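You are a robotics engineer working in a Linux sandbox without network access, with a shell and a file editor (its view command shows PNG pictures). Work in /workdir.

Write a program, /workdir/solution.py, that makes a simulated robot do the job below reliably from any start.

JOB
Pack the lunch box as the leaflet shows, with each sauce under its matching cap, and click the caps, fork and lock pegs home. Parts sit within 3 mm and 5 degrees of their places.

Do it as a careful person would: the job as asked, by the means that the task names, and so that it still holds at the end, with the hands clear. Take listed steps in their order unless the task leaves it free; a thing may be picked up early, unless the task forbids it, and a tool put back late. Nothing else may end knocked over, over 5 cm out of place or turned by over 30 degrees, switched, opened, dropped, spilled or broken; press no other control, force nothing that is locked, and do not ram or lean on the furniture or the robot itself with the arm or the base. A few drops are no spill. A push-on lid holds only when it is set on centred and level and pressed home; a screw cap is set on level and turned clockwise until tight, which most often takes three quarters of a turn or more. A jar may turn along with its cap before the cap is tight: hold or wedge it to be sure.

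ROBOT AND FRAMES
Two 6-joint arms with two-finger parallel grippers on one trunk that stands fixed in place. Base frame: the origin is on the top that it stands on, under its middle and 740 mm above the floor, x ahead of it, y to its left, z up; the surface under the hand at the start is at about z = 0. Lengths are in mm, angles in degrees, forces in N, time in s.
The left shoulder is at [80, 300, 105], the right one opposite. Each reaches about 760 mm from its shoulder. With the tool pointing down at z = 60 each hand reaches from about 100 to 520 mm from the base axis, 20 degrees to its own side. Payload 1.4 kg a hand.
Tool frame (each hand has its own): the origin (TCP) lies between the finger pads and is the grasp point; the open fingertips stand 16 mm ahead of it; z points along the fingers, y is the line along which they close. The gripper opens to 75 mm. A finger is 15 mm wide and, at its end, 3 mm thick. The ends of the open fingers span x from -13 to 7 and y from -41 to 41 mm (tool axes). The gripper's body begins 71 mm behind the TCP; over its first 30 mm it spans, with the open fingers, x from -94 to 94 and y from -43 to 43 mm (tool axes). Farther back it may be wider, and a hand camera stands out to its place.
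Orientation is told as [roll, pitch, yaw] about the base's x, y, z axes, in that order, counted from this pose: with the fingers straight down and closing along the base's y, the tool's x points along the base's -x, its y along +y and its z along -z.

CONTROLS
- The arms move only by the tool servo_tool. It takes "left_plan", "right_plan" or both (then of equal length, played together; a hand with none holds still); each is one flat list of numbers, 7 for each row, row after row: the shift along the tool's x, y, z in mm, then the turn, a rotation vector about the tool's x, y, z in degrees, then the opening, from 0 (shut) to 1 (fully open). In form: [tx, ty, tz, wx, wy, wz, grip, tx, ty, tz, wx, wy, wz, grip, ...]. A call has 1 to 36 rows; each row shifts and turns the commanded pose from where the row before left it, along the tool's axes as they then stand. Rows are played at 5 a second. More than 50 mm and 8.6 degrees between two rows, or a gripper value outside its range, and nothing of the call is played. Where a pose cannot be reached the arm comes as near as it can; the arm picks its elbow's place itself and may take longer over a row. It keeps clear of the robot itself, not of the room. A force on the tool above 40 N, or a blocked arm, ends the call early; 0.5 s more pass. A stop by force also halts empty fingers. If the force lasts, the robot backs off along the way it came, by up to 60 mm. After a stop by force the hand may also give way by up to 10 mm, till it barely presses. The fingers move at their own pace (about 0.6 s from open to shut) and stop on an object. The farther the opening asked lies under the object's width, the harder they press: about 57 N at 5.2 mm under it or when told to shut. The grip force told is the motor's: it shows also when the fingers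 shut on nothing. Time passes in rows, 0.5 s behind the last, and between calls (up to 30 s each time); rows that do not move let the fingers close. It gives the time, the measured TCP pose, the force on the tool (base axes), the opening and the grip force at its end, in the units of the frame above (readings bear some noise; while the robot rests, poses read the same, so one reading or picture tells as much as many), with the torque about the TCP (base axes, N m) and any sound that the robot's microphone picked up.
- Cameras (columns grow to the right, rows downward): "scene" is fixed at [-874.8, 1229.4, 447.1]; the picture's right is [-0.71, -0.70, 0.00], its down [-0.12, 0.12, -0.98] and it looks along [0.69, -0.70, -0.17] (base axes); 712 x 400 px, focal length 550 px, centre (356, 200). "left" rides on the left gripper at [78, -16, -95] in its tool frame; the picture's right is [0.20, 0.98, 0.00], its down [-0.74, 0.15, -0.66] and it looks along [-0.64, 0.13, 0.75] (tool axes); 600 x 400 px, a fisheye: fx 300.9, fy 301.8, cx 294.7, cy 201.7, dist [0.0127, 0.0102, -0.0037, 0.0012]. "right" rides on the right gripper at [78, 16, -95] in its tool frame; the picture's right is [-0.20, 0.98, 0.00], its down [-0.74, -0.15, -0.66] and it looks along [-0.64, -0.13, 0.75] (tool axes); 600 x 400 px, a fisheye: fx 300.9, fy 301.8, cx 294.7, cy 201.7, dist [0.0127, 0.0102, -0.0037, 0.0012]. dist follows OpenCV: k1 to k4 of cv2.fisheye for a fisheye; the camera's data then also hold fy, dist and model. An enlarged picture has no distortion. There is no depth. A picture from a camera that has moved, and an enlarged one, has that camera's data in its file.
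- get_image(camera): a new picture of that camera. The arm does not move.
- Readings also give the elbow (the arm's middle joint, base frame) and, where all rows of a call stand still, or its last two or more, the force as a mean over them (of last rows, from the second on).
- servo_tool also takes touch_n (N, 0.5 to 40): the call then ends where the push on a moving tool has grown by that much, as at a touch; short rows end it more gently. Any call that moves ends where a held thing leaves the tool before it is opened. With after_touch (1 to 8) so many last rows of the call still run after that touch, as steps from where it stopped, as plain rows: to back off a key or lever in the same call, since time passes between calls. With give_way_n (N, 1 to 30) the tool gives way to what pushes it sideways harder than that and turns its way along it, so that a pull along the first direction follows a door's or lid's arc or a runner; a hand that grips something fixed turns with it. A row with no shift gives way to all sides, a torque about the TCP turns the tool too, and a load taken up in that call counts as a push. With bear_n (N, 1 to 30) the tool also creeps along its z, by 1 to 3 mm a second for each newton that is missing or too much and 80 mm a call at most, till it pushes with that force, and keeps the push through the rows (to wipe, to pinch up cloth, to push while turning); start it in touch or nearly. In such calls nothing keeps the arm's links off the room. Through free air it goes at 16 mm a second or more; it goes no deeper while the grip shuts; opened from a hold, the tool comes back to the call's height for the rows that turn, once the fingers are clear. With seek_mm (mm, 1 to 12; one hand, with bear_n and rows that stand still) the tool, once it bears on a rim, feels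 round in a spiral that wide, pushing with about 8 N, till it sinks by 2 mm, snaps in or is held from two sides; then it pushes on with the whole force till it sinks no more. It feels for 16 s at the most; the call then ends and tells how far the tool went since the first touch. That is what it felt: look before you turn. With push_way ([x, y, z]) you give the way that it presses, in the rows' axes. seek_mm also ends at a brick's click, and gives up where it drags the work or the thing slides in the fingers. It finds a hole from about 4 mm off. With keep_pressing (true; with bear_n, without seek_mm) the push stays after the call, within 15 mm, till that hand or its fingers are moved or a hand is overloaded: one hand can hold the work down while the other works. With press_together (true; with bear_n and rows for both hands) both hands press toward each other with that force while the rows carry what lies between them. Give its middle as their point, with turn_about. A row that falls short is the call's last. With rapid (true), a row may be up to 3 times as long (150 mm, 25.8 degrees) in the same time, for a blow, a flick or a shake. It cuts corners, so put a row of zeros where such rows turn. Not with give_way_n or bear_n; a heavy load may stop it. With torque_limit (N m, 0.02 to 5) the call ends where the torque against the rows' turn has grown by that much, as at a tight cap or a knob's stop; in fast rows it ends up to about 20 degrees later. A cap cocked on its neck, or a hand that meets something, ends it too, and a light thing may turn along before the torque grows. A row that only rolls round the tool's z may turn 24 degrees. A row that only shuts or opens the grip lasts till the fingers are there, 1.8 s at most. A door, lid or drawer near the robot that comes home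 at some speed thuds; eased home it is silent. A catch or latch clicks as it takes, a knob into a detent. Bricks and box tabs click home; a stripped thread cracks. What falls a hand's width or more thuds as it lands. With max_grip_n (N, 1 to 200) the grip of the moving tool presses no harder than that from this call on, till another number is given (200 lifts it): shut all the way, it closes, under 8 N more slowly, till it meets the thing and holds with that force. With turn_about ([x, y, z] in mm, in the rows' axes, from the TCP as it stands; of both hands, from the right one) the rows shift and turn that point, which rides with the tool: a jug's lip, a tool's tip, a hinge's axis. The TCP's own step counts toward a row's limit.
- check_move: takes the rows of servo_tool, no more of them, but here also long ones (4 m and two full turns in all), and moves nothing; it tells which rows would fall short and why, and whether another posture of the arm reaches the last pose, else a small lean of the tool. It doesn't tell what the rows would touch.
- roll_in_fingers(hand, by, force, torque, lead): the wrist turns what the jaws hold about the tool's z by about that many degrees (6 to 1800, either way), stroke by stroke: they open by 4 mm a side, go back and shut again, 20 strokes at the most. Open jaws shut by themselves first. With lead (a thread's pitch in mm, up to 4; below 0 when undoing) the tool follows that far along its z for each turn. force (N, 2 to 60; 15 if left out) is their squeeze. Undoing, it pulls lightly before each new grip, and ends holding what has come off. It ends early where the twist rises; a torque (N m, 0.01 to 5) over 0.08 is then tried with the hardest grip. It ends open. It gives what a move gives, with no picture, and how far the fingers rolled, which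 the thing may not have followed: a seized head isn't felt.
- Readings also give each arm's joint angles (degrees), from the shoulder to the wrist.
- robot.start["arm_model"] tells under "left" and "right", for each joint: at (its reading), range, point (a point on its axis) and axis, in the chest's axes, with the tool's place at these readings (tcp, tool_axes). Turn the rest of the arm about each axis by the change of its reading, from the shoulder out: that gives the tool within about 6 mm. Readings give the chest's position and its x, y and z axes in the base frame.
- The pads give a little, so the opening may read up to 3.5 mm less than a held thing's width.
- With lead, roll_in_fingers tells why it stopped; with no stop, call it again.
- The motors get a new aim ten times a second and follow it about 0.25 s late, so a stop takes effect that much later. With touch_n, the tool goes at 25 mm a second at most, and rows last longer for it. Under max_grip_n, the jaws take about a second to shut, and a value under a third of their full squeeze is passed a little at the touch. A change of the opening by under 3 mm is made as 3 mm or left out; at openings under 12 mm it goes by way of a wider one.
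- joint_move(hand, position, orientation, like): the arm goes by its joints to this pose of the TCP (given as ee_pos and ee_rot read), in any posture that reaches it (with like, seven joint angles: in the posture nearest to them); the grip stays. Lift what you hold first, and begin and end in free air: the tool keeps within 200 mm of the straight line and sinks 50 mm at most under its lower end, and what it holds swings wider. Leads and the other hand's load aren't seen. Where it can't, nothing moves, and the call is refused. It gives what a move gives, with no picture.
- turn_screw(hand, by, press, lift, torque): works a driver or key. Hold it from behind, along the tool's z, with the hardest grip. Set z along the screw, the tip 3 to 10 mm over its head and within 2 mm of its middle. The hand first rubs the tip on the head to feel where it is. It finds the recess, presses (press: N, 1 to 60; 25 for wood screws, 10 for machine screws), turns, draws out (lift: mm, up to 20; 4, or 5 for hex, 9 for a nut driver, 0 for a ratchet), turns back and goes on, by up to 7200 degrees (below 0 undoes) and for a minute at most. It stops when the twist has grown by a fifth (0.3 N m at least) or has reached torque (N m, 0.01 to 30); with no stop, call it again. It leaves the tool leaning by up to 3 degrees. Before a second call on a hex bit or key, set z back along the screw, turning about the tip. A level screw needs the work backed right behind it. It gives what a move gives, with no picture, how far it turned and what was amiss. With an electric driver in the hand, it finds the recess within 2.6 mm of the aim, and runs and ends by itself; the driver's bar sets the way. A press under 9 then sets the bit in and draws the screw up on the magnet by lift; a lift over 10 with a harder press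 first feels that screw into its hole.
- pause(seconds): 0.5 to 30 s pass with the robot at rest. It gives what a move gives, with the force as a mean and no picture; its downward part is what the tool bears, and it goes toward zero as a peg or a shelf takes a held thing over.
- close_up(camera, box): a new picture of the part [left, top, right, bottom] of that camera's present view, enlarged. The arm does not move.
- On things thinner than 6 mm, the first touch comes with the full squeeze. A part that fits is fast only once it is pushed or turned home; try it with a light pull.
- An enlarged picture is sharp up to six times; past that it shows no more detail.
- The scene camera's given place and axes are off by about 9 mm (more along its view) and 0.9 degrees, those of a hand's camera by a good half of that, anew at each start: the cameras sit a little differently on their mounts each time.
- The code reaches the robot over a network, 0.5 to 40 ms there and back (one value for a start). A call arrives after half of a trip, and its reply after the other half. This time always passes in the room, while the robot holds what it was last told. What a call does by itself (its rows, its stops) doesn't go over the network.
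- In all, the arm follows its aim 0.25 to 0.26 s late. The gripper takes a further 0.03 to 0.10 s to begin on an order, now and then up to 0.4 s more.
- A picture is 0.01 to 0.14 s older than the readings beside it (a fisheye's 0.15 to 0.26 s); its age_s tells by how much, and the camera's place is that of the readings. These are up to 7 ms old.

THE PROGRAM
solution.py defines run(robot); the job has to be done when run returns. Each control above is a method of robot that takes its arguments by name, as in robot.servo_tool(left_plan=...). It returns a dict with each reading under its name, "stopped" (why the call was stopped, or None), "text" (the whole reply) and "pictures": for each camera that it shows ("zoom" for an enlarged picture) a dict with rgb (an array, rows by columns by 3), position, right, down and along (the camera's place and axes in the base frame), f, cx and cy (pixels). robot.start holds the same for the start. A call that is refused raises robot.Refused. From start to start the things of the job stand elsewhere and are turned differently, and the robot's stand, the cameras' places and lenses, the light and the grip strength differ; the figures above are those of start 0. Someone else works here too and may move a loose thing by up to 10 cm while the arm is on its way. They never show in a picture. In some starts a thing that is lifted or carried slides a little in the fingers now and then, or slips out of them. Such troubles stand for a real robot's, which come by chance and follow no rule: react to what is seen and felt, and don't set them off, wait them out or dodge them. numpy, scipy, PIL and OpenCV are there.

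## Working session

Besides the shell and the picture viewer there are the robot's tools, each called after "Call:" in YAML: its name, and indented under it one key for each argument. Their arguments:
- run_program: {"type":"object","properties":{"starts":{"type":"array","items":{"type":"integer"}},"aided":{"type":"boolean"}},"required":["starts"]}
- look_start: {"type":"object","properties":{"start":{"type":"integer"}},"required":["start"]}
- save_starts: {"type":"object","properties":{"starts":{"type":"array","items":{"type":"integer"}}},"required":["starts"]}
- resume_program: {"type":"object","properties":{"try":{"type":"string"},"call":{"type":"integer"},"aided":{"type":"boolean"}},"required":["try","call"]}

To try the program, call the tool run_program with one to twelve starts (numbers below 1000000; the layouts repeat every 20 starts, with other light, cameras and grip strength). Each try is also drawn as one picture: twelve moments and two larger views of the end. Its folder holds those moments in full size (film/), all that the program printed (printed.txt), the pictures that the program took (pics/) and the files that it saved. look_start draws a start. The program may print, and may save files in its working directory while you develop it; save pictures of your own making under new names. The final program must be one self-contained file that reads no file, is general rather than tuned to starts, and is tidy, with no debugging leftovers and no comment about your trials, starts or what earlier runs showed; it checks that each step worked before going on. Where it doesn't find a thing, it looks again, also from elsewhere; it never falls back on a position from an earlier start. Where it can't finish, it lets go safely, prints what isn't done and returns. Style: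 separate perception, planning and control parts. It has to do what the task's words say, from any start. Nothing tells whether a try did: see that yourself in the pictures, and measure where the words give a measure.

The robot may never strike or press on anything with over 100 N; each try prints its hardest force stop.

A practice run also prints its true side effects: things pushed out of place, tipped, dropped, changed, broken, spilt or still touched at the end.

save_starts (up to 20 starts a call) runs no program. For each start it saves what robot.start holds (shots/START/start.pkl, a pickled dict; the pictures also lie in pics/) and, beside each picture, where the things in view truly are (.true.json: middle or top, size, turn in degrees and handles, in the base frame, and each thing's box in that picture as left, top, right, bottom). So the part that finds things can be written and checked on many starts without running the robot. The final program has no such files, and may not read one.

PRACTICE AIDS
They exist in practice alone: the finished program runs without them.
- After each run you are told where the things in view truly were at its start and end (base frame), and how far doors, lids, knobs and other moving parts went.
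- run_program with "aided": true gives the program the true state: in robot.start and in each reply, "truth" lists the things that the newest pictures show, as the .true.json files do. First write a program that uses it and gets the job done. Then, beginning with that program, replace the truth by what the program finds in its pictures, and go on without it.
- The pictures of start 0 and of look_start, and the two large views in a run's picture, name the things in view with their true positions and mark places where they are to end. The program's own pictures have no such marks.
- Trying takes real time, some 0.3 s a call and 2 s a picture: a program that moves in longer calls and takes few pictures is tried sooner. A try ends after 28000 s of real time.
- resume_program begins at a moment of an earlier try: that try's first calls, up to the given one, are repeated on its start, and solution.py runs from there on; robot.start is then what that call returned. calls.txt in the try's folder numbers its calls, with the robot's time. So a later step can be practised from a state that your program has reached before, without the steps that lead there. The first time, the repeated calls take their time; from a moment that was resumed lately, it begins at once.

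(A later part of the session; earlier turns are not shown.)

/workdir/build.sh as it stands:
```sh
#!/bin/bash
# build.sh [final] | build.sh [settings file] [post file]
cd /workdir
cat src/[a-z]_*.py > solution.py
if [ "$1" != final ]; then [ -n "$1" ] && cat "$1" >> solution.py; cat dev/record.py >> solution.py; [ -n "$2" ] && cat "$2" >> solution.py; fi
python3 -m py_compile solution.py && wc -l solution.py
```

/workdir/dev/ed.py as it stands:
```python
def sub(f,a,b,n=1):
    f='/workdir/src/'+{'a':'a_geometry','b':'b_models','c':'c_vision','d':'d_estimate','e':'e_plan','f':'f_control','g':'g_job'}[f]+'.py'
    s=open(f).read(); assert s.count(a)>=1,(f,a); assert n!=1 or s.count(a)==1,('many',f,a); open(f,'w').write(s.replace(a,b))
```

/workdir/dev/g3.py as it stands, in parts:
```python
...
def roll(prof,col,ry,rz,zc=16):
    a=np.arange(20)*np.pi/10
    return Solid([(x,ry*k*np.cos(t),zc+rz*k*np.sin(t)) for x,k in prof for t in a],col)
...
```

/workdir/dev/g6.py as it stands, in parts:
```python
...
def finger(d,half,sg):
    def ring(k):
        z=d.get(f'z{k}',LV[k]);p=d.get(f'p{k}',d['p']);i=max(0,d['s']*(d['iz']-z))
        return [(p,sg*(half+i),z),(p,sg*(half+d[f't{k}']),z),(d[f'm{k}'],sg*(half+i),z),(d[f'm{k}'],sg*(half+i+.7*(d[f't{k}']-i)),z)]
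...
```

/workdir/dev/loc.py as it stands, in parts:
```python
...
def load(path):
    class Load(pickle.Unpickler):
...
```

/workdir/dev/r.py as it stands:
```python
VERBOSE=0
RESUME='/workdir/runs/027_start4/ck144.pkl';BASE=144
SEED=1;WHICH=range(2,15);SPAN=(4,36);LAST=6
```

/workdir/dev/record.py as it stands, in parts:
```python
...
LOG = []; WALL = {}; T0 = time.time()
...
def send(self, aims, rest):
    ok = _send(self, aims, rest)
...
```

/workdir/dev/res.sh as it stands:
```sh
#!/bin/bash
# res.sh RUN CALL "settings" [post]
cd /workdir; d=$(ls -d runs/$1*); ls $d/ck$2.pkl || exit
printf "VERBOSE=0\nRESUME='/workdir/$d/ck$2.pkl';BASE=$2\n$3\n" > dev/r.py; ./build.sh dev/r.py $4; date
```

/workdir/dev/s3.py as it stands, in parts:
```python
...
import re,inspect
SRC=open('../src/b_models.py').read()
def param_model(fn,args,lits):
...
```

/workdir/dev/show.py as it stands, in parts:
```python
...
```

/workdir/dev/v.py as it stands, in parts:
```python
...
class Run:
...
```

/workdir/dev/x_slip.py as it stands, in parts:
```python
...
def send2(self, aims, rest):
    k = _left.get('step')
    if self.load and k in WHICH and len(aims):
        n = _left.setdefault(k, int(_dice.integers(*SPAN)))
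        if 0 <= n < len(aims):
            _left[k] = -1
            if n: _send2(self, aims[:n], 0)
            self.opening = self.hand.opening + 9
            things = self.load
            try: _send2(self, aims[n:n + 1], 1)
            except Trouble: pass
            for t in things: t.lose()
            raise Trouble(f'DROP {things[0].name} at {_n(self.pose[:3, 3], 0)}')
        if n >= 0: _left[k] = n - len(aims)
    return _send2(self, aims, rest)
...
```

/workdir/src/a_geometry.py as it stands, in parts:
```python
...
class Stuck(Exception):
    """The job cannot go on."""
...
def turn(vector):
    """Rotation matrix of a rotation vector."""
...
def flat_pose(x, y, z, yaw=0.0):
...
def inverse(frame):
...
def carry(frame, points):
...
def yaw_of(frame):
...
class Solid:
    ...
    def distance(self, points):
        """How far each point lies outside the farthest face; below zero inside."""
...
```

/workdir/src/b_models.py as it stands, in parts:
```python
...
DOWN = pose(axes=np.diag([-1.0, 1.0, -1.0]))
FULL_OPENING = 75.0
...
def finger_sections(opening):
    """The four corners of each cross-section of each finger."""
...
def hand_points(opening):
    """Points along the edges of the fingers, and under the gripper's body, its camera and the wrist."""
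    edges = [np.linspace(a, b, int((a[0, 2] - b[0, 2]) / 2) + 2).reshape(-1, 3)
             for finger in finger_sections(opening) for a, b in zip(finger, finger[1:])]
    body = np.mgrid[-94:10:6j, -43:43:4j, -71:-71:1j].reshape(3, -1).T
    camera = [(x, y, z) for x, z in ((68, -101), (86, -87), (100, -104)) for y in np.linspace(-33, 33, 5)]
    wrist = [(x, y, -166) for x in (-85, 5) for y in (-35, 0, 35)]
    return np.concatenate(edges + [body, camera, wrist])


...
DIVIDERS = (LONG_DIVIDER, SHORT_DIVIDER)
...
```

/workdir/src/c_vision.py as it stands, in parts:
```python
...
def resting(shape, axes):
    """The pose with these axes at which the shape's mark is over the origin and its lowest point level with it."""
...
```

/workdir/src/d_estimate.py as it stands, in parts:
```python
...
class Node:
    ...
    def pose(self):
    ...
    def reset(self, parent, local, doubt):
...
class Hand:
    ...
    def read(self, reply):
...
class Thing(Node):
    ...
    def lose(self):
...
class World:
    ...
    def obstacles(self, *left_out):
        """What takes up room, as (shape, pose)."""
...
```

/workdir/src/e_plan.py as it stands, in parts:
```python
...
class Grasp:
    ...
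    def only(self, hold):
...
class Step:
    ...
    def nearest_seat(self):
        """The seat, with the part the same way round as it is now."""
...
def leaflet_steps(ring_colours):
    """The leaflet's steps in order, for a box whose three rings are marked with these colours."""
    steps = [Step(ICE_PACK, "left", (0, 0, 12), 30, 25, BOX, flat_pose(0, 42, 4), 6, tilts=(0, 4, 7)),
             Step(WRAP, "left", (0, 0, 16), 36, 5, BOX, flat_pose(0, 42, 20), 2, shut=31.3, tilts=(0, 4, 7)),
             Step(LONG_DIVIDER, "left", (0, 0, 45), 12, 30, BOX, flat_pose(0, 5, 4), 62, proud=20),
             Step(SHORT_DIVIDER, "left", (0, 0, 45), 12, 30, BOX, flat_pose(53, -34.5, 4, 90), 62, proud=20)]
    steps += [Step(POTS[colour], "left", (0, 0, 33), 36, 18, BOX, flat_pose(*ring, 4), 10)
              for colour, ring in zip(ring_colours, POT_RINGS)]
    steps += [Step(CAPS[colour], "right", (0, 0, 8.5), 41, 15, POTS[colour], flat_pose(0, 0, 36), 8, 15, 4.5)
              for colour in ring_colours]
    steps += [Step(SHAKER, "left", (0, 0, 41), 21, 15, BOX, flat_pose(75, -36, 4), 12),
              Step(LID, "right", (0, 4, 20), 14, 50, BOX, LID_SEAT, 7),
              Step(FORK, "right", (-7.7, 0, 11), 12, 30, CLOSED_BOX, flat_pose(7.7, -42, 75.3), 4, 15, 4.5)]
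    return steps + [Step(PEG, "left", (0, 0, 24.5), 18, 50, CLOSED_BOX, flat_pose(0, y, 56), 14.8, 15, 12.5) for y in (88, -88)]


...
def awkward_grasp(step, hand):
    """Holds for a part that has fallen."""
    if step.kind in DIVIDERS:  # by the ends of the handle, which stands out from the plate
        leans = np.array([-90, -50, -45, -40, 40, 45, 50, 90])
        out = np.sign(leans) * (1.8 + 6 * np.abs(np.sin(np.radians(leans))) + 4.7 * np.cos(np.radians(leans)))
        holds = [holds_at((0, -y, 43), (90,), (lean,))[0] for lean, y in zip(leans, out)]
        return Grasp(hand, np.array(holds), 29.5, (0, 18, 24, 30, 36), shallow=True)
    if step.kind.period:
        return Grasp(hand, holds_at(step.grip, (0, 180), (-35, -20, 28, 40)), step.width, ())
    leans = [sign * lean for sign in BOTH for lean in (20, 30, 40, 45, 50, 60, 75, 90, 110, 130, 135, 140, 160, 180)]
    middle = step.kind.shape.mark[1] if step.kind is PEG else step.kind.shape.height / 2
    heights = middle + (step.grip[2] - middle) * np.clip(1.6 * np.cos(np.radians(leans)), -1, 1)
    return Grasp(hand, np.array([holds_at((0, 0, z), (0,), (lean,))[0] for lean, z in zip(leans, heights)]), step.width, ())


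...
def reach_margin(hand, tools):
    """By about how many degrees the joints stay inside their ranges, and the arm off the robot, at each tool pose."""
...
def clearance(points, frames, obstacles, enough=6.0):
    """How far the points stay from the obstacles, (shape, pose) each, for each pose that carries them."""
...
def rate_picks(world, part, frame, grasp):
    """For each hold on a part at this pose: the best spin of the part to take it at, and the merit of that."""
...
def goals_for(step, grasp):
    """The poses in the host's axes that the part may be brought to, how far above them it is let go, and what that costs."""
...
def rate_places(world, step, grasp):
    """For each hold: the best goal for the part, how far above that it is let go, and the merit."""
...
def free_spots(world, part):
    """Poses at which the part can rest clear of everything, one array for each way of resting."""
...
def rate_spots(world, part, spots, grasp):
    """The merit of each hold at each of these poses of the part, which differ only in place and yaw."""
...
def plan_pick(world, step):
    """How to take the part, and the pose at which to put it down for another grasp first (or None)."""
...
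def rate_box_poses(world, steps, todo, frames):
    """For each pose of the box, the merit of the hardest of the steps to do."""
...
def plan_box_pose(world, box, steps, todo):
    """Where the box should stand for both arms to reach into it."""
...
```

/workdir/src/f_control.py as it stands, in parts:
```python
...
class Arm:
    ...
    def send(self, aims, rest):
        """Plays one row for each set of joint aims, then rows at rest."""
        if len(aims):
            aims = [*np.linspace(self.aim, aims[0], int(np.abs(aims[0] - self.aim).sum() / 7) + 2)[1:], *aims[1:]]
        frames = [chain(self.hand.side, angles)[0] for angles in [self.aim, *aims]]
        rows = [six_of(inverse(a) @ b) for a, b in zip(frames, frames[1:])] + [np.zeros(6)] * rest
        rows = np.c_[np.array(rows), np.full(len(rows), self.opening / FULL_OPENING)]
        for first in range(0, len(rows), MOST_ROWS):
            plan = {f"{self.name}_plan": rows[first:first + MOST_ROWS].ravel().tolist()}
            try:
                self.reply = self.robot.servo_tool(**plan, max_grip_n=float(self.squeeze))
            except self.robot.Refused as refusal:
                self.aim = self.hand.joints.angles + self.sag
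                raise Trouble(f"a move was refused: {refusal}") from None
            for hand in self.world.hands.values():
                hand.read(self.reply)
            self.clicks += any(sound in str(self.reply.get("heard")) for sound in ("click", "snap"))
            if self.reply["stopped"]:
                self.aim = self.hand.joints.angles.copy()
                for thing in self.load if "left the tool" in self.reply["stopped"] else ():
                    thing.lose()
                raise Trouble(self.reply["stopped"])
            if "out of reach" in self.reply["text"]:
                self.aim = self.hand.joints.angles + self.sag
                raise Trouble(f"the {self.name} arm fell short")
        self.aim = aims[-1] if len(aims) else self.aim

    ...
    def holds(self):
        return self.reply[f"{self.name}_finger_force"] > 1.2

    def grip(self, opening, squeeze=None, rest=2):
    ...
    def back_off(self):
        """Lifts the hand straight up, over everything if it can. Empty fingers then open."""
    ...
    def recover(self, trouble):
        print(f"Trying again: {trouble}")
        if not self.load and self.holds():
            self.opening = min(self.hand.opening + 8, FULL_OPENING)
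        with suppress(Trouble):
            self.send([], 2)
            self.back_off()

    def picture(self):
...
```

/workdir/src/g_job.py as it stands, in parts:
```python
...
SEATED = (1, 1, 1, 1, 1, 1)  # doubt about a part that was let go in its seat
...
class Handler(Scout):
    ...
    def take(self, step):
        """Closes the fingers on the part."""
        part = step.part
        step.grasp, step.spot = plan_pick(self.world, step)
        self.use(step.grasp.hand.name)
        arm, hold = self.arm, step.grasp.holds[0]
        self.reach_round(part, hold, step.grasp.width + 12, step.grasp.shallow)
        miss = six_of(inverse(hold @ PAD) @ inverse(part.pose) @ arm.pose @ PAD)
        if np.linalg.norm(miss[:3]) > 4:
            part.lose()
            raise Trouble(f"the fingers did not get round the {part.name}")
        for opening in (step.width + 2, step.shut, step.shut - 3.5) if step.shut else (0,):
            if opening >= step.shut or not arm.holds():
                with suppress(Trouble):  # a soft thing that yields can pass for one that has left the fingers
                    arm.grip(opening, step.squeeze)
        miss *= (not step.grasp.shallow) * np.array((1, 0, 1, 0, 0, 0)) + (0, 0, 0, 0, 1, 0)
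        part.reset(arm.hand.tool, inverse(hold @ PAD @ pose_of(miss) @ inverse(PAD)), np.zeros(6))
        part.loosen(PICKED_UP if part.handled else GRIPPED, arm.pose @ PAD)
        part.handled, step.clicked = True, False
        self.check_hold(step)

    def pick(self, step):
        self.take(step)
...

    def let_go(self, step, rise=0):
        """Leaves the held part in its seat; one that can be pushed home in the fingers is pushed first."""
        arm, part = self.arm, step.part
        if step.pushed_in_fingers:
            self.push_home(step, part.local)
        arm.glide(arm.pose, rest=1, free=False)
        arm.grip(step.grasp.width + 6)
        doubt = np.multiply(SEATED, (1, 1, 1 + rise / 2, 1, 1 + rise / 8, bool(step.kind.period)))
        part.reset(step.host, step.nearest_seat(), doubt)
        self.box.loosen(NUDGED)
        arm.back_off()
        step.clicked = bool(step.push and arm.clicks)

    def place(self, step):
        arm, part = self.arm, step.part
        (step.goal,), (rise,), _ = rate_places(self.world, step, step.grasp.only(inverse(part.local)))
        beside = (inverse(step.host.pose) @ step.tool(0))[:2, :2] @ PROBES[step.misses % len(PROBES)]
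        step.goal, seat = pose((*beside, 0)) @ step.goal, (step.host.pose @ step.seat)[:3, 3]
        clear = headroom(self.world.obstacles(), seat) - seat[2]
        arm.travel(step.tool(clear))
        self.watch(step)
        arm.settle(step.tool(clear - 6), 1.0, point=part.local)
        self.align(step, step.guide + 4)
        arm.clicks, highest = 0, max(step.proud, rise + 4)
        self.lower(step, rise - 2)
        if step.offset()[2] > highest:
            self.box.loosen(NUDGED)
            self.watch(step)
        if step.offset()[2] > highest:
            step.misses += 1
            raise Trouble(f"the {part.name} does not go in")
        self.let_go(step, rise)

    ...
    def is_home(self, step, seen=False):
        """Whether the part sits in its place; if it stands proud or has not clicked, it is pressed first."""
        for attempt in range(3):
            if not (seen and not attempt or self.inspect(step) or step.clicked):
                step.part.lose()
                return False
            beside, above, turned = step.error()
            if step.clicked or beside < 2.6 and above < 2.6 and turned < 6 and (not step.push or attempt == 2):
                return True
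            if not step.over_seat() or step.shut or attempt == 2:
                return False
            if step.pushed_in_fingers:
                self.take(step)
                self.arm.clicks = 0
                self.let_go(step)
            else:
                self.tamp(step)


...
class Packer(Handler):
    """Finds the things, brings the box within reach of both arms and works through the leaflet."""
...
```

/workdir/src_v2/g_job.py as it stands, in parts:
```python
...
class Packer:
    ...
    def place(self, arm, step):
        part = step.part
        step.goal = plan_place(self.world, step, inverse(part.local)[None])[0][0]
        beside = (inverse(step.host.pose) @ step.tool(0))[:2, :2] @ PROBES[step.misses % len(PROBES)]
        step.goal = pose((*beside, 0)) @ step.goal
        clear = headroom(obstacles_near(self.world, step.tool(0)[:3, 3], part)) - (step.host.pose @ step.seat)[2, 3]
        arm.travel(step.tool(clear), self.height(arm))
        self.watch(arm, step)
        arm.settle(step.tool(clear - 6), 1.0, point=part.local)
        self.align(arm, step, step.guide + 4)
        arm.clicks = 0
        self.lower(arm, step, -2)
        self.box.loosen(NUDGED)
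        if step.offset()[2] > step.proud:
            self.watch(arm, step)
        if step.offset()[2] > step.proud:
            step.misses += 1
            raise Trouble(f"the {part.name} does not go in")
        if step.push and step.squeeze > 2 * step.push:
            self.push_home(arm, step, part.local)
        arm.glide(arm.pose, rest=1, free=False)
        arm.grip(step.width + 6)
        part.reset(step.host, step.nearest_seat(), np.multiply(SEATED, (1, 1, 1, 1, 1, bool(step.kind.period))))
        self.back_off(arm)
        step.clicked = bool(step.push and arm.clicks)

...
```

View /workdir/pics/m.png

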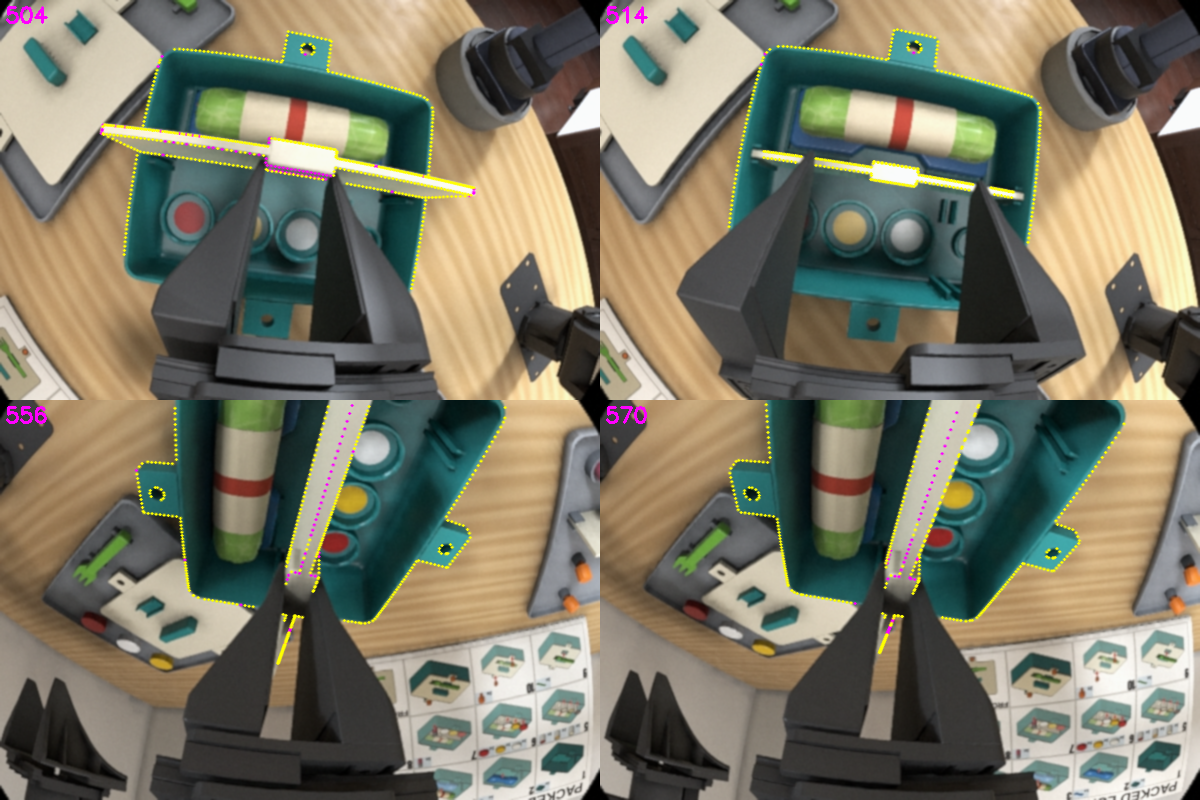

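```bash
cd /workdir && python3 - <<'E'
import sys; sys.path.insert(0,'dev')
from ed import sub
sub('g','def let_go(self, step, rise=0):','def let_go(self, step):')
sub('g','''        doubt = np.multiply(SEATED, (1, 1, 1 + rise / 2, 1, 1 + rise / 8, bool(step.kind.period)))
        part.reset(step.host, step.nearest_seat(), doubt)
''','''        part.reset(step.host, step.nearest_seat(), np.multiply(SEATED, (1, 1, 1, 1, 1, bool(step.kind.period))))
''')
sub('g','self.let_go(step, rise)','self.let_go(step)')
sub('f','''                for thing in self.load if "left the tool" in self.reply["stopped"] else ():
                    thing.lose()
''','')
sub('f','''        return self.reply[f"{self.name}_finger_force"] > 1.2
''','''        return self.reply[f"{self.name}_finger_force"] > 1.2 and self.hand.opening > 2
''')
sub('f','''        if not self.load and self.holds():
            self.opening = min(self.hand.opening + 8, FULL_OPENING)
        with suppress(Trouble):
            self.send([], 2)
            self.back_off()
''','''        with suppress(Trouble):
            self.send([], 2)
        for thing in [] if self.holds() else self.load:
            thing.lose()
        with suppress(Trouble):
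            if not self.load and self.holds():
                self.grip(self.hand.opening + 8)
            self.back_off()
''')
s=open('dev/x_slip.py').read()
s=s.replace("            for t in things: t.lose()\n","")
s+='''
_adv = Packer.advance
def adv2(self, step):
    if len(LOG) - _left.setdefault(('t', _left['step']), len(LOG)) > globals().get('BUDGET', 220): raise Stuck('too long')
    return _adv(self, step)
Packer.advance = adv2
'''
open('dev/x_slip.py','w').write(s)
E
dev/res.sh 028 828 "SEED=1;WHICH=range(4,15);SPAN=(4,36);LAST=5" dev/x_slip.py
```

```text
runs/028_start4/ck828.pkl
2362 solution.py
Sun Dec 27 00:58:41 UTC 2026
```

Call:
resume_program:
  try: "runs/028_start4"
  call: 828
  aided: true

```text
start 4: the program ran to its end; ended at 2237 s after 232 calls; force stops 0; side effects: none; picture: runs/029_start4/film.png
truly, at the start (base frame, mm): lunch box middle [254.0, 19.0, 33.0], turned 108.0 degrees; ice pack middle [427.0, 372.0, 12.0], turned -89.0 degrees; rolled lettuce wrap middle [357.0, 371.0, 20.0], turned -89.0 degrees; long divider middle [297.0, 358.0, 30.0], turned -89.0 degrees; short divider middle [298.0, 223.0, 30.0], turned -89.0 degrees; ketchup pot middle [242.0, 353.0, 26.0], turned -89.0 degrees; mustard pot middle [243.0, 283.0, 26.0], turned -89.0 degrees; mayo pot middle [241.0, 423.0, 26.0], turned -89.0 degrees; mini shaker middle [241.0, 213.0, 29.0], turned -89.0 degrees; lunch box lid middle [345.0, -245.0, 20.0], turned -78.0 degrees; red pot cap middle [316.0, -400.0, 10.0], turned -78.0 degrees; yellow pot cap middle [449.0, -371.0, 10.0], turned -78.0 degrees; white pot cap middle [383.0, -385.0, 10.0], turned -78.0 degrees; lunch fork middle [222.0, -263.0, 17.0], turned -78.0 degrees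; lock peg middle [428.0, 225.0, 19.0], turned -89.0 degrees; lock peg middle [363.0, 224.0, 19.0], turned -89.0 degrees
truly, at the end (base frame, mm): lunch box middle [214.0, -26.0, 33.0], turned 148.0 degrees; ice pack middle [191.0, -61.0, 12.0], turned 148.0 degrees; rolled lettuce wrap middle [190.0, -62.0, 36.0], turned -32.0 degrees; long divider middle [211.0, -31.0, 30.0], turned 148.0 degrees; short divider middle [338.0, 126.0, 5.0], turned 89.0 degrees; ketchup pot middle [245.0, 356.0, 27.0], turned -86.0 degrees; mustard pot middle [249.0, 287.0, 26.0], turned -87.0 degrees; mayo pot middle [240.0, 426.0, 27.0], turned -86.0 degrees; mini shaker middle [252.0, 217.0, 29.0], turned -87.0 degrees; lunch box lid middle [345.0, -245.0, 20.0], turned -78.0 degrees; red pot cap middle [316.0, -400.0, 10.0], turned -78.0 degrees; yellow pot cap middle [449.0, -371.0, 10.0], turned -78.0 degrees; white pot cap middle [383.0, -385.0, 10.0], turned -78.0 degrees; lunch fork middle [222.0, -263.0, 17.0], turned -78.0 degrees; lock peg middle [438.0, 241.0, 19.0], turned -86.0 degrees; lock peg middle [375.0, 234.0, 19.0], turned -109.0 degrees
found short divider@6 [319 119 5] 83 true [325 112 5] 84
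@52 Trying again: the short divider does not go in
@69 Trying again: the short divider does not go in
@94 Trying again: the short divider does not go in
@114 Trying again: the short divider does not go in
@128 Trying again: the short divider does not go in
@143 Trying again: the short divider does not go in
@161 Trying again: the short divider does not go in
@182 Trying again: the short divider does not go in
@202 Trying again: the short divider does not go in
@218 Trying again: the short divider does not go in
STUCK too long
```

```bash
cd /workdir && cut -c1-140 runs/029_start4/trace.txt | grep -v locate | head -42; python3 dev/tru.py 029 "short div" $(grep -o "see@[0-9]*" runs/029_start4/trace.txt | cut -c5- | head -16)
```

```text
found short divider@6 [319 119 5] 83 true [325 112 5] 84
short divider@22 right 0.89/203 yaw 122 lean 45 roll -0 w 28.8 F 26.1
  see@26 0.97/153 1.00/374 1.00/374 chg [0.1 2.2 0.4 4.2 -0.1 -0.1] off [-1.7 -4.6 75.1 -0.8 4.3 0.4]
  see@34 0.96/153 0.99/367 0.99/367 chg [0.0 -0.0 -0.0 -0.1 -0.0 0.0] off [0.8 0.6 66.3 0.0 -0.0 0.0]
  see@40 0.97/156 0.99/369 0.99/369 chg [0.0 -0.0 -0.0 -0.1 -0.0 0.0] off [0.7 1.2 65.9 0.2 -0.1 0.1]
  see@46 0.94/149 0.99/387 0.99/387 chg [-0.0 -0.0 0.0 -0.0 0.0 0.0] off [-0.8 -0.6 66.0 -0.3 0.1 0.0]
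  down@51 [0.1 0.2 38.3 -0.1 0.1 0.0] F [-0.4, -1.1, 4.2] 
  see@52 0.95/131 0.98/382 0.98/382 chg [-0.0 -0.0 0.0 -0.0 0.1 0.0] off [0.3 0.2 38.8 -0.1 0.1 0.1]
TROUBLE@52 the short divider does not go in
[3@55]   see@57 0.96/154 0.99/378 0.99/378 chg [-0.0 -0.0 0.0 -0.0 -0.0 0.0] off [0.4 0.9 75.2 0.3 -0.2 0.2]
  see@64 0.96/152 1.00/389 1.00/389 chg [-0.0 0.0 -0.0 -0.0 -0.0 -0.0] off [-0.3 -0.6 66.3 -0.6 0.2 0.2]
  down@68 [0.1 0.3 39.0 -0.2 -0.1 -0.1] F [0.3, -0.2, 5.0] 
  see@69 0.94/129 0.99/389 0.99/389 chg [0.0 0.0 -0.0 0.1 0.0 -0.0] off [-0.1 0.0 39.1 -0.2 -0.1 -0.1]
TROUBLE@69 the short divider does not go in
[3@72]   see@74 0.94/152 0.99/375 0.99/375 chg [-0.1 -0.0 0.0 -0.0 0.1 -0.0] off [-0.3 -0.2 75.5 -0.1 -0.1 -0.1]
  see@79 0.96/153 1.00/367 1.00/367 chg [0.1 0.0 -0.0 -0.0 -0.1 0.0] off [0.4 1.0 65.7 0.4 -0.0 -0.2]
  see@85 0.96/153 0.99/369 0.99/369 chg [0.0 -0.0 -0.0 -0.1 -0.0 0.0] off [0.3 0.8 64.0 0.2 -0.0 -0.1]
  see@89 0.95/151 0.99/358 0.99/358 chg [0.0 -0.0 0.0 -0.0 -0.0 0.0] off [0.0 -0.0 66.3 -0.2 0.1 0.0]
  down@93 [-1.0 1.5 37.2 0.1 -0.0 -0.2] F [0.1, -0.5, 5.2] 
  see@94 0.94/132 0.98/388 0.98/388 chg [-0.0 -0.0 0.0 -0.0 0.0 0.0] off [-0.8 1.2 37.5 0.0 0.0 -0.3]
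TROUBLE@94 the short divider does not go in
[3@97]   see@99 0.97/156 0.99/387 0.99/387 chg [-0.0 0.0 -0.1 -0.0 0.1 0.0] off [-0.0 -1.0 77.0 -0.4 -0.1 0.1]
  see@103 0.97/154 0.99/406 0.99/406 chg [0.1 0.0 -0.0 0.0 -0.1 0.0] off [-0.3 1.0 65.8 0.1 -0.1 -0.0]
  see@109 0.97/155 0.99/385 0.99/385 chg [0.0 0.0 -0.0 0.0 -0.1 0.0] off [-0.4 -0.3 67.9 0.0 0.0 -0.1]
  down@113 [1.0 1.5 38.0 -0.0 -0.3 -0.1] F [-0.7, -1.1, 2.9] 
  see@114 0.94/130 0.98/397 0.98/397 chg [0.0 -0.0 -0.0 0.1 0.0 -0.1] off [1.3 1.2 38.3 -0.0 -0.2 -0.2]
TROUBLE@114 the short divider does not go in
[3@117]   see@119 0.95/154 0.98/373 0.98/373 chg [-0.0 -0.0 -0.0 -0.1 -0.0 0.0] off [-1.0 1.3 77.9 -0.1 -0.0 -0.0]
  see@123 0.96/149 1.00/376 1.00/376 chg [-0.0 0.0 -0.0 -0.0 0.1 -0.0] off [0.1 -0.2 65.9 0.0 -0.0 0.1]
  down@127 [0.0 1.2 40.0 0.6 -0.1 0.1] F [0.1, -0.6, 5.5] 
  see@128 0.94/125 0.99/382 0.99/382 chg [-0.0 -0.0 0.0 -0.0 0.1 -0.0] off [0.3 1.1 40.0 0.6 -0.1 0.2]
TROUBLE@128 the short divider does not go in
[3@131]   see@133 0.96/152 1.00/396 1.00/396 chg [0.1 0.0 -0.1 0.0 -0.1 0.0] off [0.7 1.3 75.9 0.3 0.1 0.3]
  see@140 0.98/156 0.98/397 0.98/397 chg [0.0 -0.0 -0.0 -0.0 -0.1 0.0] off [-0.1 0.8 65.5 -0.1 -0.1 0.1]
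  down@142 [2.3 0.6 53.3 0.0 -0.8 -0.6] F [0.7, 0.0, 1.2] 
  see@143 0.95/147 0.99/390 0.99/390 chg [-0.0 0.0 0.0 0.0 0.0 0.0] off [2.3 0.6 53.4 -0.0 -0.8 -0.6]
TROUBLE@143 the short divider does not go in
[3@146]   see@148 0.94/152 0.99/375 0.99/375 chg [-0.0 0.0 -0.0 -0.0 0.0 -0.0] off [1.7 -0.4 79.2 -0.1 -0.5 -0.2]
  see@152 0.97/156 0.99/372 0.99/372 chg [0.1 0.0 -0.0 0.0 -0.1 0.0] off [0.6 0.9 65.6 0.3 -0.1 0.0]
  see@156 0.95/151 0.99/393 0.99/393 chg [0.0 0.0 -0.0 0.0 -0.0 0.0] off [0.1 0.6 66.2 0.1 0.1 0.2]
  down@160 [-0.1 0.2 38.4 -0.1 0.1 0.0] F [-0.6, -1.4, 4.1] 
  see@161 0.91/125 0.98/388 0.98/388 chg [0.1 0.1 -0.0 0.1 -0.0 0.0] off [-0.2 -0.2 38.7 -0.1 0.2 0.0]
26 short divider [ 54.4 -38.  104. ] -89 5
34 short divider [ 54.8 -33.   95. ] -90 0
40 short divider [ 54.8 -33.   95. ] -90 0
46 short divider [ 53.1 -34.   95. ] -90 0
52 short divider [ 54.  -33.5  67. ] -90 0
57 short divider [ 54.  -33.5 104. ] -89 1
64 short divider [ 53.1 -34.   95. ] -89 1
69 short divider [ 53.1 -34.   68. ] -90 0
74 short divider [ 55.3 -33.8 104. ] -90 0
79 short divider [ 55.6 -32.4  94. ] -90 1
85 short divider [ 56.2 -33.3  92. ] -90 1
89 short divider [ 55.3 -33.8  95. ] -90 0
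94 short divider [ 54.8 -33.   66. ] -90 0
99 short divider [ 51.6 -35.5 106. ] -90 0
103 short divider [ 51.5 -33.2  94. ] -90 0
109 short divider [ 51.1 -34.6  96. ] -91 1
```

```bash
cd /workdir && ls runs/029_start4/film; cat > dev/c1.py <<'E'
from v import *
from loc import load
R=Run('029');P=load(R.dir+'/ck883.pkl');st=P.steps[3];w=P.world
tool=[k['pose'] for i,a,k in R.N if a[0]=='send' and i==68][0]
print(st.grasp.rises, rate_places(w,st,st.grasp.only(inverse(st.part.local)))[1:])
pts=hand_points(st.grasp.width)
for sh,fr in w.obstacles(st.part):
    c=carry(inverse(fr)@tool,pts);d=np.min([s.distance(c) for s in sh.bulk],0)
    if d.min()<25: print(round(sh.height),d.min().round(1),pts[d.argmin()],c[d.argmin()])
print(inverse(P.box.pose)@tool)
print(np.sort(carry(tool,pts)[:,2])[:3], carry(inverse(P.box.pose)@tool,pts[-21:]))
E
OMP_NUM_THREADS=1 python3 dev/c1.py; python3 dev/v.py 029 64 69 c=2
```

```text
00_294s.png
01_350s.png
02_437s.png
03_524s.png
04_622s.png
05_733s.png
06_922s.png
07_1077s.png
08_1308s.png
09_1565s.png
10_1924s.png
11_2237s.pngTraceback (most recent call last):
  File "/workdir/dev/c1.py", line 3, in <module>
    R=Run('029');P=load(R.dir+'/ck883.pkl');st=P.steps[3];w=P.world
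                   ~~~~^^^^^^^^^^^^^^^^^^^^
  File "/workdir/dev/loc.py", line 8, in load
    return Load(open(path,'rb')).load()
           ~~~~~~~~~~~~~~~~~~~~~~~~~~^^
  File "/workdir/dev/loc.py", line 7, in persistent_load
    return {'class':lambda n:globals()[n],'kind':lambda n:KINDS[n],'shape':lambda n:KINDS[n].shape,'robot':lambda n:None,'reply':lambda n:None}[p[0]](p[1])
           ~~~~~~~~~~~~~~~~~~~~~~~~~~~~~~~~~~~~~~~~~~~~~~~~~~~~~~~~~~~~~~~~~~~~~~~~~~~~~~~~~~~~~~~~~~~~~~~~~~~~~~~~~~~~~~~~~~~~~~~~~~~~~~~~~~~~^^^^^^
KeyError: 'holder'
```

View /workdir/pics/m.png

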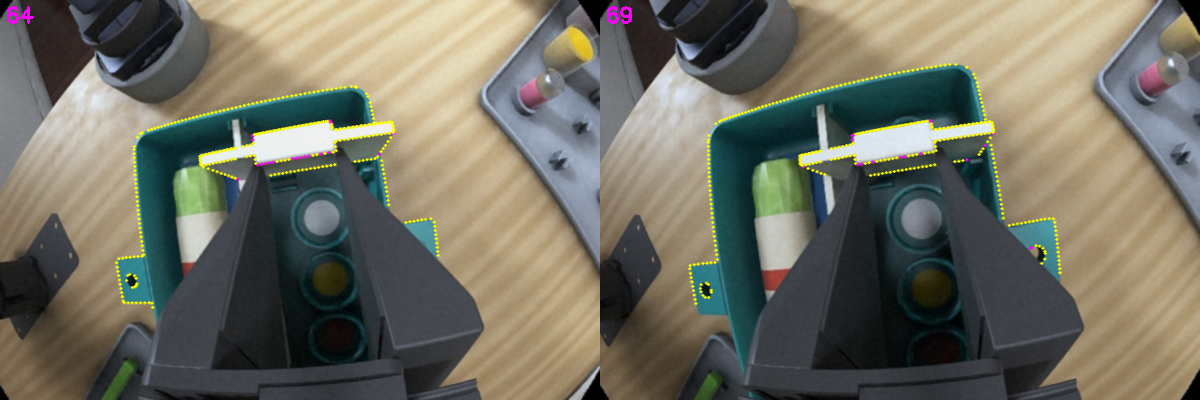

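```bash
cd /workdir && sed -i "s/'shape':lambda n:KINDS\[n\].shape/'holder':lambda n:KINDS[n].holder/" dev/loc.py && OMP_NUM_THREADS=1 python3 dev/c1.py; python3 dev/show.py 029 65 68; python3 -c "
from PIL import Image
im=Image.open('runs/029_start4/film/11_2237s.png');print(im.size)"
```

```text
(0, 18, 24, 30, 36) (array([0.]), array([0.47]))
66 4.9 [-93.6   33.09 -53.  ] [-68.13 -67.08  64.82]
51 6.7 [-88.6  -30.53 -44.67] [58.51  8.72 57.05]
[[  0.72   0.     0.7   35.88]
 [  0.    -1.    -0.   -33.81]
 [  0.7    0.    -0.72  92.01]
 [  0.     0.     0.     1.  ]]
[61.32 61.32 61.33] [[  14.1    -0.24  211.65]
 [  14.11  -16.74  211.73]
 [  14.11  -33.24  211.81]
 [  14.12  -49.74  211.89]
 [  14.13  -66.24  211.97]
 [  36.76   -0.22  214.18]
 [  36.77  -16.72  214.26]
 [  36.78  -33.22  214.34]
 [  36.78  -49.72  214.42]
 [  36.79  -66.22  214.5 ]
 [  34.93   -0.12  236.13]
 [  34.93  -16.62  236.21]
 [  34.94  -33.12  236.29]
 [  34.95  -49.62  236.37]
 [  34.96  -66.12  236.44]
 [-140.85    1.39  151.44]
 [-140.84  -33.6   151.6 ]
 [-140.82  -68.6   151.77]
 [ -76.39    1.73  214.24]
 [ -76.37  -33.27  214.41]
 [ -76.35  -68.27  214.57]]
65 r 3 op 0.0 w 28.8 ff 25.7 F [0.8, 0.5, 0.4] tip [186.3 32.3 100.5]  
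66 r 6 op 0.0 w 28.8 ff 25.9 F [-0.1, 0.3, 0.4] tip [186.1 31.8 90.7]  
67 r 3 op 0.0 w 28.8 ff 25.9 F [-0.3, 0.1, 0.3] tip [186.3 31.7 82.6]  
68 r 4 op 0.0 w 28.8 ff 26.0 F [0.3, -0.2, 5.0] tip [185.7 31.6 80.1]  
(640, 400)
```

```bash
cd /workdir && python3 - <<'E'
import sys; sys.path.insert(0,'dev')
from ed import sub
s=open('src/b_models.py').read()
old=s[s.index('    """Points along the edges of the fingers, and under'):s.index('    camera = [(x, y, z) for x, z in ((68')]
sub('b',old,'''    """Points along the edges of the fingers and of the gripper's underside, and under the camera and the wrist."""
    half = max(43, opening / 2 + 25)
    body = np.array([(6, -half, -60), (-92, -half, -47), (-92, half, -47), (6, half, -60)])
    edges = [edge for finger in finger_sections(opening) for a, b in zip(finger, finger[1:]) for edge in zip(a, b)]
    edges = [np.linspace(a, b, int(np.linalg.norm(b - a) / 3) + 1, endpoint=False) for a, b in [*edges, *zip(body, np.roll(body, 1, 0))]]
''')
sub('b','np.concatenate(edges + [body, camera, wrist])','np.concatenate(edges + [camera, wrist])')
sub('e','[-90, -50, -45, -40, 40, 45, 50, 90]','[-90, -60, -55, -50, -45, -40, 40, 45, 50, 55, 60, 90]')
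sub('e','proud=20','proud=42',2)
E
cat > dev/c1.py <<'E'
from v import *
from loc import load
print(len(hand_points(30)))
R=Run('028');P=load(R.dir+'/ck828.pkl');st=P.steps[3];w=P.world
def ln(tool): return f"yaw {yaw_of(tool @ DOWN):.0f} lean {np.degrees(np.arcsin(-tool[2, 0])):.0f}"
for yaw in range(0,360,60):
  for xy in ((320,120),(330,-130)):
    st.part.found=True;st.part.parent=None;st.part.local=flat_pose(*xy,0,yaw)@resting(st.kind.shape,turn((84,0,0)))
    t0=time.time();box=P.box.local;P.box.local=plan_box_pose(w,P.box,P.steps,[st])
    try:
        g,spot=plan_pick(w,st);r=rate_places(w,st,g)
        print(yaw,xy,'box',P.box.pose[:2,3].round(),round(yaw_of(P.box.pose)),g.hand.name,ln(st.part.pose@g.holds[0]),rate_picks(w,st.part,st.part.pose,g)[1],'spot' if spot is not None else ln(P.box.pose@r[0][0]@g.holds[0]),r[1:],f'{time.time()-t0:.1f}s')
    except Stuck as e: print(yaw,xy,e)
    P.box.local=box
E
OMP_NUM_THREADS=1 python3 dev/c1.py
```

```text
425
0 (320, 120) box [208. -21.] 149 left yaw -90 lean 6 [1.44] spot (array([30.]), array([-0.43])) 1.8s
0 (330, -130) box [208. -21.] 149 right yaw 90 lean 39 [0.07] spot (array([0.]), array([-0.1])) 1.8s
60 (320, 120) box [208. -21.] 149 left yaw -30 lean 6 [1.44] spot (array([30.]), array([-0.43])) 1.9s
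60 (330, -130) box [208. -21.] 149 right yaw -30 lean 6 [-0.18] spot (array([0.]), array([-7.27])) 1.9s
120 (320, 120) box [208. -21.] 149 left yaw 30 lean 6 [1.44] spot (array([30.]), array([-0.43])) 1.9s
120 (330, -130) the short divider lies where the fingers cannot take it
180 (320, 120) box [208. -21.] 149 left yaw -90 lean 24 [1.44] spot (array([0.]), array([-0.5])) 1.9s
180 (330, -130) box [208. -21.] 149 left yaw -90 lean 34 [0.33] spot (array([0.]), array([-0.28])) 1.9s
240 (320, 120) box [208. -21.] 149 left yaw -30 lean 24 [1.44] spot (array([0.]), array([-0.5])) 1.9s
240 (330, -130) box [208. -21.] 149 left yaw -30 lean 24 [-0.05] spot (array([0.]), array([-0.5])) 1.9s
300 (320, 120) box [208. -21.] 149 left yaw 30 lean -6 [1.44] spot (array([18.]), array([-6.35])) 1.9s
300 (330, -130) the short divider lies where the fingers cannot take it
```

```bash
cd /workdir && cat > dev/c1.py <<'E'
from v import *
from loc import load
R=Run('028');P=load(R.dir+'/ck828.pkl');st=P.steps[3];w=P.world
st.part.found=True;st.part.parent=None;st.part.local=flat_pose(320,120,0,0)@resting(st.kind.shape,turn((84,0,0)))
print(rate_box_poses(w,P.steps,[st],P.box.pose[None]))
for h in w.hands.values():
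    g=awkward_grasp(st,h);r=rate_places(w,st,g);print(h.name,r[1],r[2],sep='\n');
    goals,rel,c=goals_for(st,g);tools=P.box.pose@rel@g.holds[:,None]
    print(clearance(hand_points(g.width+5),tools,w.obstacles(st.part)).round(0).T.astype(int))
    print(reach_margin(h,tools).round(0).T[[0,5]].astype(int))
    print(np.max([rate_spots(w,st.part,s,g).max(0) for s in free_spots(w,st.part)],0))
E
OMP_NUM_THREADS=1 python3 dev/c1.py
```

```text
[1.7]
left
[18.  0.  0.  0.  0.  0.  0. 18. 18. 18. 18. 30.]
[-6.35 -0.5  -0.32 -0.28 -0.3  -0.37  1.31  1.26  1.26  1.26  1.26 -0.43]
[[-3 -1  0 -2 -2 -2  4  2  0 -1 -1 -1]
 [-1 -2 -2 -2 -2 -2  6  6  6  6  6 -1]
 [-1 -2 -2 -2 -2  0  6  6  6  6  6  0]
 [-1 -2 -2 -2 -2  0  6  6  6  6  6  6]
 [-1 -2 -2 -2  0  2  6  6  6  6  6  6]
 [-1 -1  0 -1 -1 -1  4  1  1  1  1 -2]
 [-1 -1  0 -1 -1 -1  6  6  4  1  3 -1]
 [-1 -1  0 -1 -1  2  6  6  4  2  3 -1]
 [-1 -1  0  3  5  6  6  6  6  4  3  4]
 [-1  2  5  6  6  6  6  6  6  4  3  4]]
[[ -90  -35  -29  -24  -18  -13   30   30   29   25   21  -21]
 [ -57   -2   -1    0    0   -1  -36  -38  -40  -42  -44 -117]]
[ 1.44  1.44  1.44  1.44  1.44  1.44 -9.   -9.   -9.    1.44  1.44  1.44]
right
[0. 0. 0. 0. 0. 0. 0. 0. 0. 0. 0. 0.]
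[-5.95 -0.24  0.1  -0.11 -0.1  -0.1   0.47  0.22 -0.03 -0.36 -0.79 -7.27]
[[-3 -1  0 -2 -2 -2  4  2  0 -1 -1 -1]
 [-1 -2 -2 -2 -2 -2  6  6  6  6  6 -1]
 [-1 -2 -2 -2 -2  0  6  6  6  6  6  0]
 [-1 -2 -2 -2 -2  0  6  6  6  6  6  6]
 [-1 -2 -2 -2  0  2  6  6  6  6  6  6]
 [-1 -1  0 -1 -1 -1  4  1  1  1  1 -2]
 [-1 -1  0 -1 -1 -1  6  6  4  1  3 -1]
 [-1 -1  0 -1 -1  2  6  6  4  2  3 -1]
 [-1 -1  0  3  5  6  6  6  6  4  3  4]
 [-1  2  5  6  6  6  6  6  6  4  3  4]]
[[-150   14   17   20   22   24   -2   -6  -10  -15  -21  -62]
 [ -46  -10   -6   -2    2    5   22   20   15   11    5 -141]]
[ 1.44  1.44  1.44  1.44  1.44  1.44 -9.   -9.   -9.    1.44  1.44  1.44]
```

```bash
cd /workdir && python3 - <<'E'
import sys; sys.path.insert(0,'dev')
from ed import sub
sub('e','turn((90, 0, 0) if kind in DIVIDERS','turn((84, 0, 0) if kind in DIVIDERS')
E
cat > dev/c1.py <<'E'
from v import *
from loc import load
R=Run('028');P=load(R.dir+'/ck828.pkl');st=P.steps[3];w=P.world
for yaw in range(0,360,45):
    st.part.found=True;st.part.parent=None;st.part.local=flat_pose(320,120,0,yaw)@resting(st.kind.shape,turn((84,0,0)))
    g=awkward_grasp(st,w.hands['left']);print(yaw,rate_picks(w,st.part,st.part.pose,g)[1].round(1))
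E
OMP_NUM_THREADS=1 python3 dev/c1.py; dev/res.sh 028 828 "SEED=1;WHICH=range(4,15);SPAN=(4,36);LAST=5;BUDGET=180" dev/x_slip.py
```

```text
0 [-0.3 -2.2 -2.6 -3.1 -3.4 -3.8 -1.9 -1.4 -0.9 -0.5 -0.1  1.4]
45 [-6.2 -6.6 -6.7 -6.8 -6.9 -6.9 -4.6 -3.5 -2.6 -1.9 -1.2  1.4]
90 [-1.6 -3.  -3.2 -3.5 -3.7 -4.  -3.9 -3.  -2.3 -1.7 -1.1  1.4]
135 [-0.6  0.9  0.6  0.3 -0.1 -0.6 -1.4  0.   0.1 -0.1 -0.   1.4]
180 [ 0.1  1.4  1.4  1.4  1.4  1.4 -1.3 -0.6 -0.7 -0.7 -0.4 -1.1]
225 [ 0.7  1.4  1.4  0.5 -0.2 -0.3 -6.3 -6.2 -6.1 -6.  -6.  -6.4]
270 [ 1.3  1.4  0.9  0.5  0.1  0.1 -1.4 -0.9 -0.9 -0.9 -1.1 -2.2]
315 [ 1.4  1.2  0.7  1.3  0.8  1.4 -1.2  0.   0.   0.   0.   1.4]
runs/028_start4/ck828.pkl
2363 solution.py
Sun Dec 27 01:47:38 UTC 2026
```

Call:
resume_program:
  try: "runs/028_start4"
  call: 828
  aided: true

```text
start 4: the program ran to its end; ended at 2522 s after 250 calls; force stops 0; side effects: none; picture: runs/030_start4/film.png
truly, at the start (base frame, mm): lunch box middle [254.0, 19.0, 33.0], turned 108.0 degrees; ice pack middle [427.0, 372.0, 12.0], turned -89.0 degrees; rolled lettuce wrap middle [357.0, 371.0, 20.0], turned -89.0 degrees; long divider middle [297.0, 358.0, 30.0], turned -89.0 degrees; short divider middle [298.0, 223.0, 30.0], turned -89.0 degrees; ketchup pot middle [242.0, 353.0, 26.0], turned -89.0 degrees; mustard pot middle [243.0, 283.0, 26.0], turned -89.0 degrees; mayo pot middle [241.0, 423.0, 26.0], turned -89.0 degrees; mini shaker middle [241.0, 213.0, 29.0], turned -89.0 degrees; lunch box lid middle [345.0, -245.0, 20.0], turned -78.0 degrees; red pot cap middle [316.0, -400.0, 10.0], turned -78.0 degrees; yellow pot cap middle [449.0, -371.0, 10.0], turned -78.0 degrees; white pot cap middle [383.0, -385.0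, 10.0], turned -78.0 degrees; lunch fork middle [222.0, -263.0, 17.0], turned -78.0 degrees; lock peg middle [428.0, 225.0, 19.0], turned -89.0 degrees; lock peg middle [363.0, 224.0, 19.0], turned -89.0 degrees
truly, at the end (base frame, mm): lunch box middle [214.0, -27.0, 33.0], turned 148.0 degrees; ice pack middle [191.0, -62.0, 12.0], turned 148.0 degrees; rolled lettuce wrap middle [190.0, -63.0, 36.0], turned -32.0 degrees; long divider middle [211.0, -32.0, 30.0], turned 148.0 degrees; short divider middle [186.0, 30.0, 30.0], turned -121.0 degrees; ketchup pot middle [291.0, -32.0, 26.0], turned -15.0 degrees; mustard pot middle [251.0, -8.0, 26.0], turned 121.0 degrees; mayo pot middle [241.0, 426.0, 27.0], turned -86.0 degrees; mini shaker middle [252.0, 217.0, 29.0], turned -87.0 degrees; lunch box lid middle [345.0, -245.0, 20.0], turned -78.0 degrees; red pot cap middle [316.0, -400.0, 10.0], turned -78.0 degrees; yellow pot cap middle [449.0, -371.0, 10.0], turned -78.0 degrees; white pot cap middle [383.0, -385.0, 10.0], turned -78.0 degrees; lunch fork middle [222.0, -263.0, 17.0], turned -78.0 degrees; lock peg middle [438.0, 241.0, 19.0], turned -86.0 degrees; lock peg middle [375.0, 234.0, 19.0], turned -109.0 degrees
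found short divider@6 [319 118 5] 83 true [325 112 5] 84
found short divider@36 [383 409 6] 84 true [390 404 9] 84
OK short divider 228s
@84 Trying again: DROP ketchup pot at [294 304 124]
found ketchup pot@93 [251 326 24] 87 true [259 322 22] 90
found ketchup pot@123 [321 130 21] 91 true [327 123 18] 90
found ketchup pot@152 [359 -80 23] 1 true [364 -85 22] 0
OK ketchup pot 342s
@201 Trying again: DROP mustard pot at [243 288 83]
found mustard pot@210 [242 287 26] 2 true [249 283 26] 0
OK mustard pot 131s
STUCK end of test
```

```bash
cd /workdir && dev/res.sh 026 334 "SEED=2;WHICH=range(4,15);SPAN=(6,30);LAST=10;BUDGET=180" dev/x_slip.py
```

```text
runs/026_start4/ck334.pkl
2363 solution.py
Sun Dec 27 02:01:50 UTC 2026
```

Call:
resume_program:
  try: "runs/026_start4"
  call: 334
  aided: true

```text
start 4: the program ran to its end; ended at 760 s after 58 calls; force stops 0; side effects: none; picture: runs/031_start4/film.png
truly, at the start (base frame, mm): lunch box middle [254.0, 19.0, 33.0], turned 108.0 degrees; ice pack middle [427.0, 372.0, 12.0], turned -89.0 degrees; rolled lettuce wrap middle [357.0, 371.0, 20.0], turned -89.0 degrees; long divider middle [297.0, 358.0, 30.0], turned -89.0 degrees; short divider middle [298.0, 223.0, 30.0], turned -89.0 degrees; ketchup pot middle [242.0, 353.0, 26.0], turned -89.0 degrees; mustard pot middle [243.0, 283.0, 26.0], turned -89.0 degrees; mayo pot middle [241.0, 423.0, 26.0], turned -89.0 degrees; mini shaker middle [241.0, 213.0, 29.0], turned -89.0 degrees; lunch box lid middle [345.0, -245.0, 20.0], turned -78.0 degrees; red pot cap middle [316.0, -400.0, 10.0], turned -78.0 degrees; yellow pot cap middle [449.0, -371.0, 10.0], turned -78.0 degrees; white pot cap middle [383.0, -385.0, 10.0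], turned -78.0 degrees; lunch fork middle [222.0, -263.0, 17.0], turned -78.0 degrees; lock peg middle [428.0, 225.0, 19.0], turned -89.0 degrees; lock peg middle [363.0, 224.0, 19.0], turned -89.0 degrees
truly, at the end (base frame, mm): lunch box middle [215.0, -26.0, 33.0], turned 135.0 degrees; ice pack middle [186.0, -55.0, 12.0], turned 135.0 degrees; rolled lettuce wrap middle [184.0, -54.0, 36.0], turned -45.0 degrees; long divider middle [211.0, -29.0, 30.0], turned 135.0 degrees; short divider middle [203.0, 37.0, 30.0], turned -136.0 degrees; ketchup pot middle [288.0, -49.0, 26.0], turned 166.0 degrees; mustard pot middle [256.0, -16.0, 26.0], turned 103.0 degrees; mayo pot middle [225.0, 17.0, 26.0], turned 165.0 degrees; mini shaker middle [242.0, 213.0, 29.0], turned -89.0 degrees; lunch box lid middle [345.0, -245.0, 20.0], turned -78.0 degrees; red pot cap middle [320.0, -318.0, 21.0], turned -61.0 degrees; yellow pot cap middle [449.0, -371.0, 10.0], turned -78.0 degrees; white pot cap middle [383.0, -385.0, 10.0], turned -78.0 degrees; lunch fork middle [222.0, -263.0, 17.0], turned -78.0 degrees; lock peg middle [428.0, 225.0, 19.0], turned -89.0 degrees; lock peg middle [363.0, 224.0, 19.0], turned -89.0 degrees
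@15 Trying again: DROP red cap at [341 -259 100]
found red cap@24 [314 -312 22] 179 true [320 -318 21] 180
@27 Trying again: the left arm fell short
@29 Trying again: the left arm fell short
@31 Trying again: the left arm fell short
@33 Trying again: the left arm fell short
@35 Trying again: the left arm fell short
@37 Trying again: the left arm fell short
@39 Trying again: the left arm fell short
@41 Trying again: the left arm fell short
@43 Trying again: the left arm fell short
@45 Trying again: the left arm fell short
@47 Trying again: the left arm fell short
@49 Trying again: the left arm fell short
@51 Trying again: the left arm fell short
@53 Trying again: the left arm fell short
@55 Trying again: the left arm fell short
STUCK the red cap could not be put in its place
```

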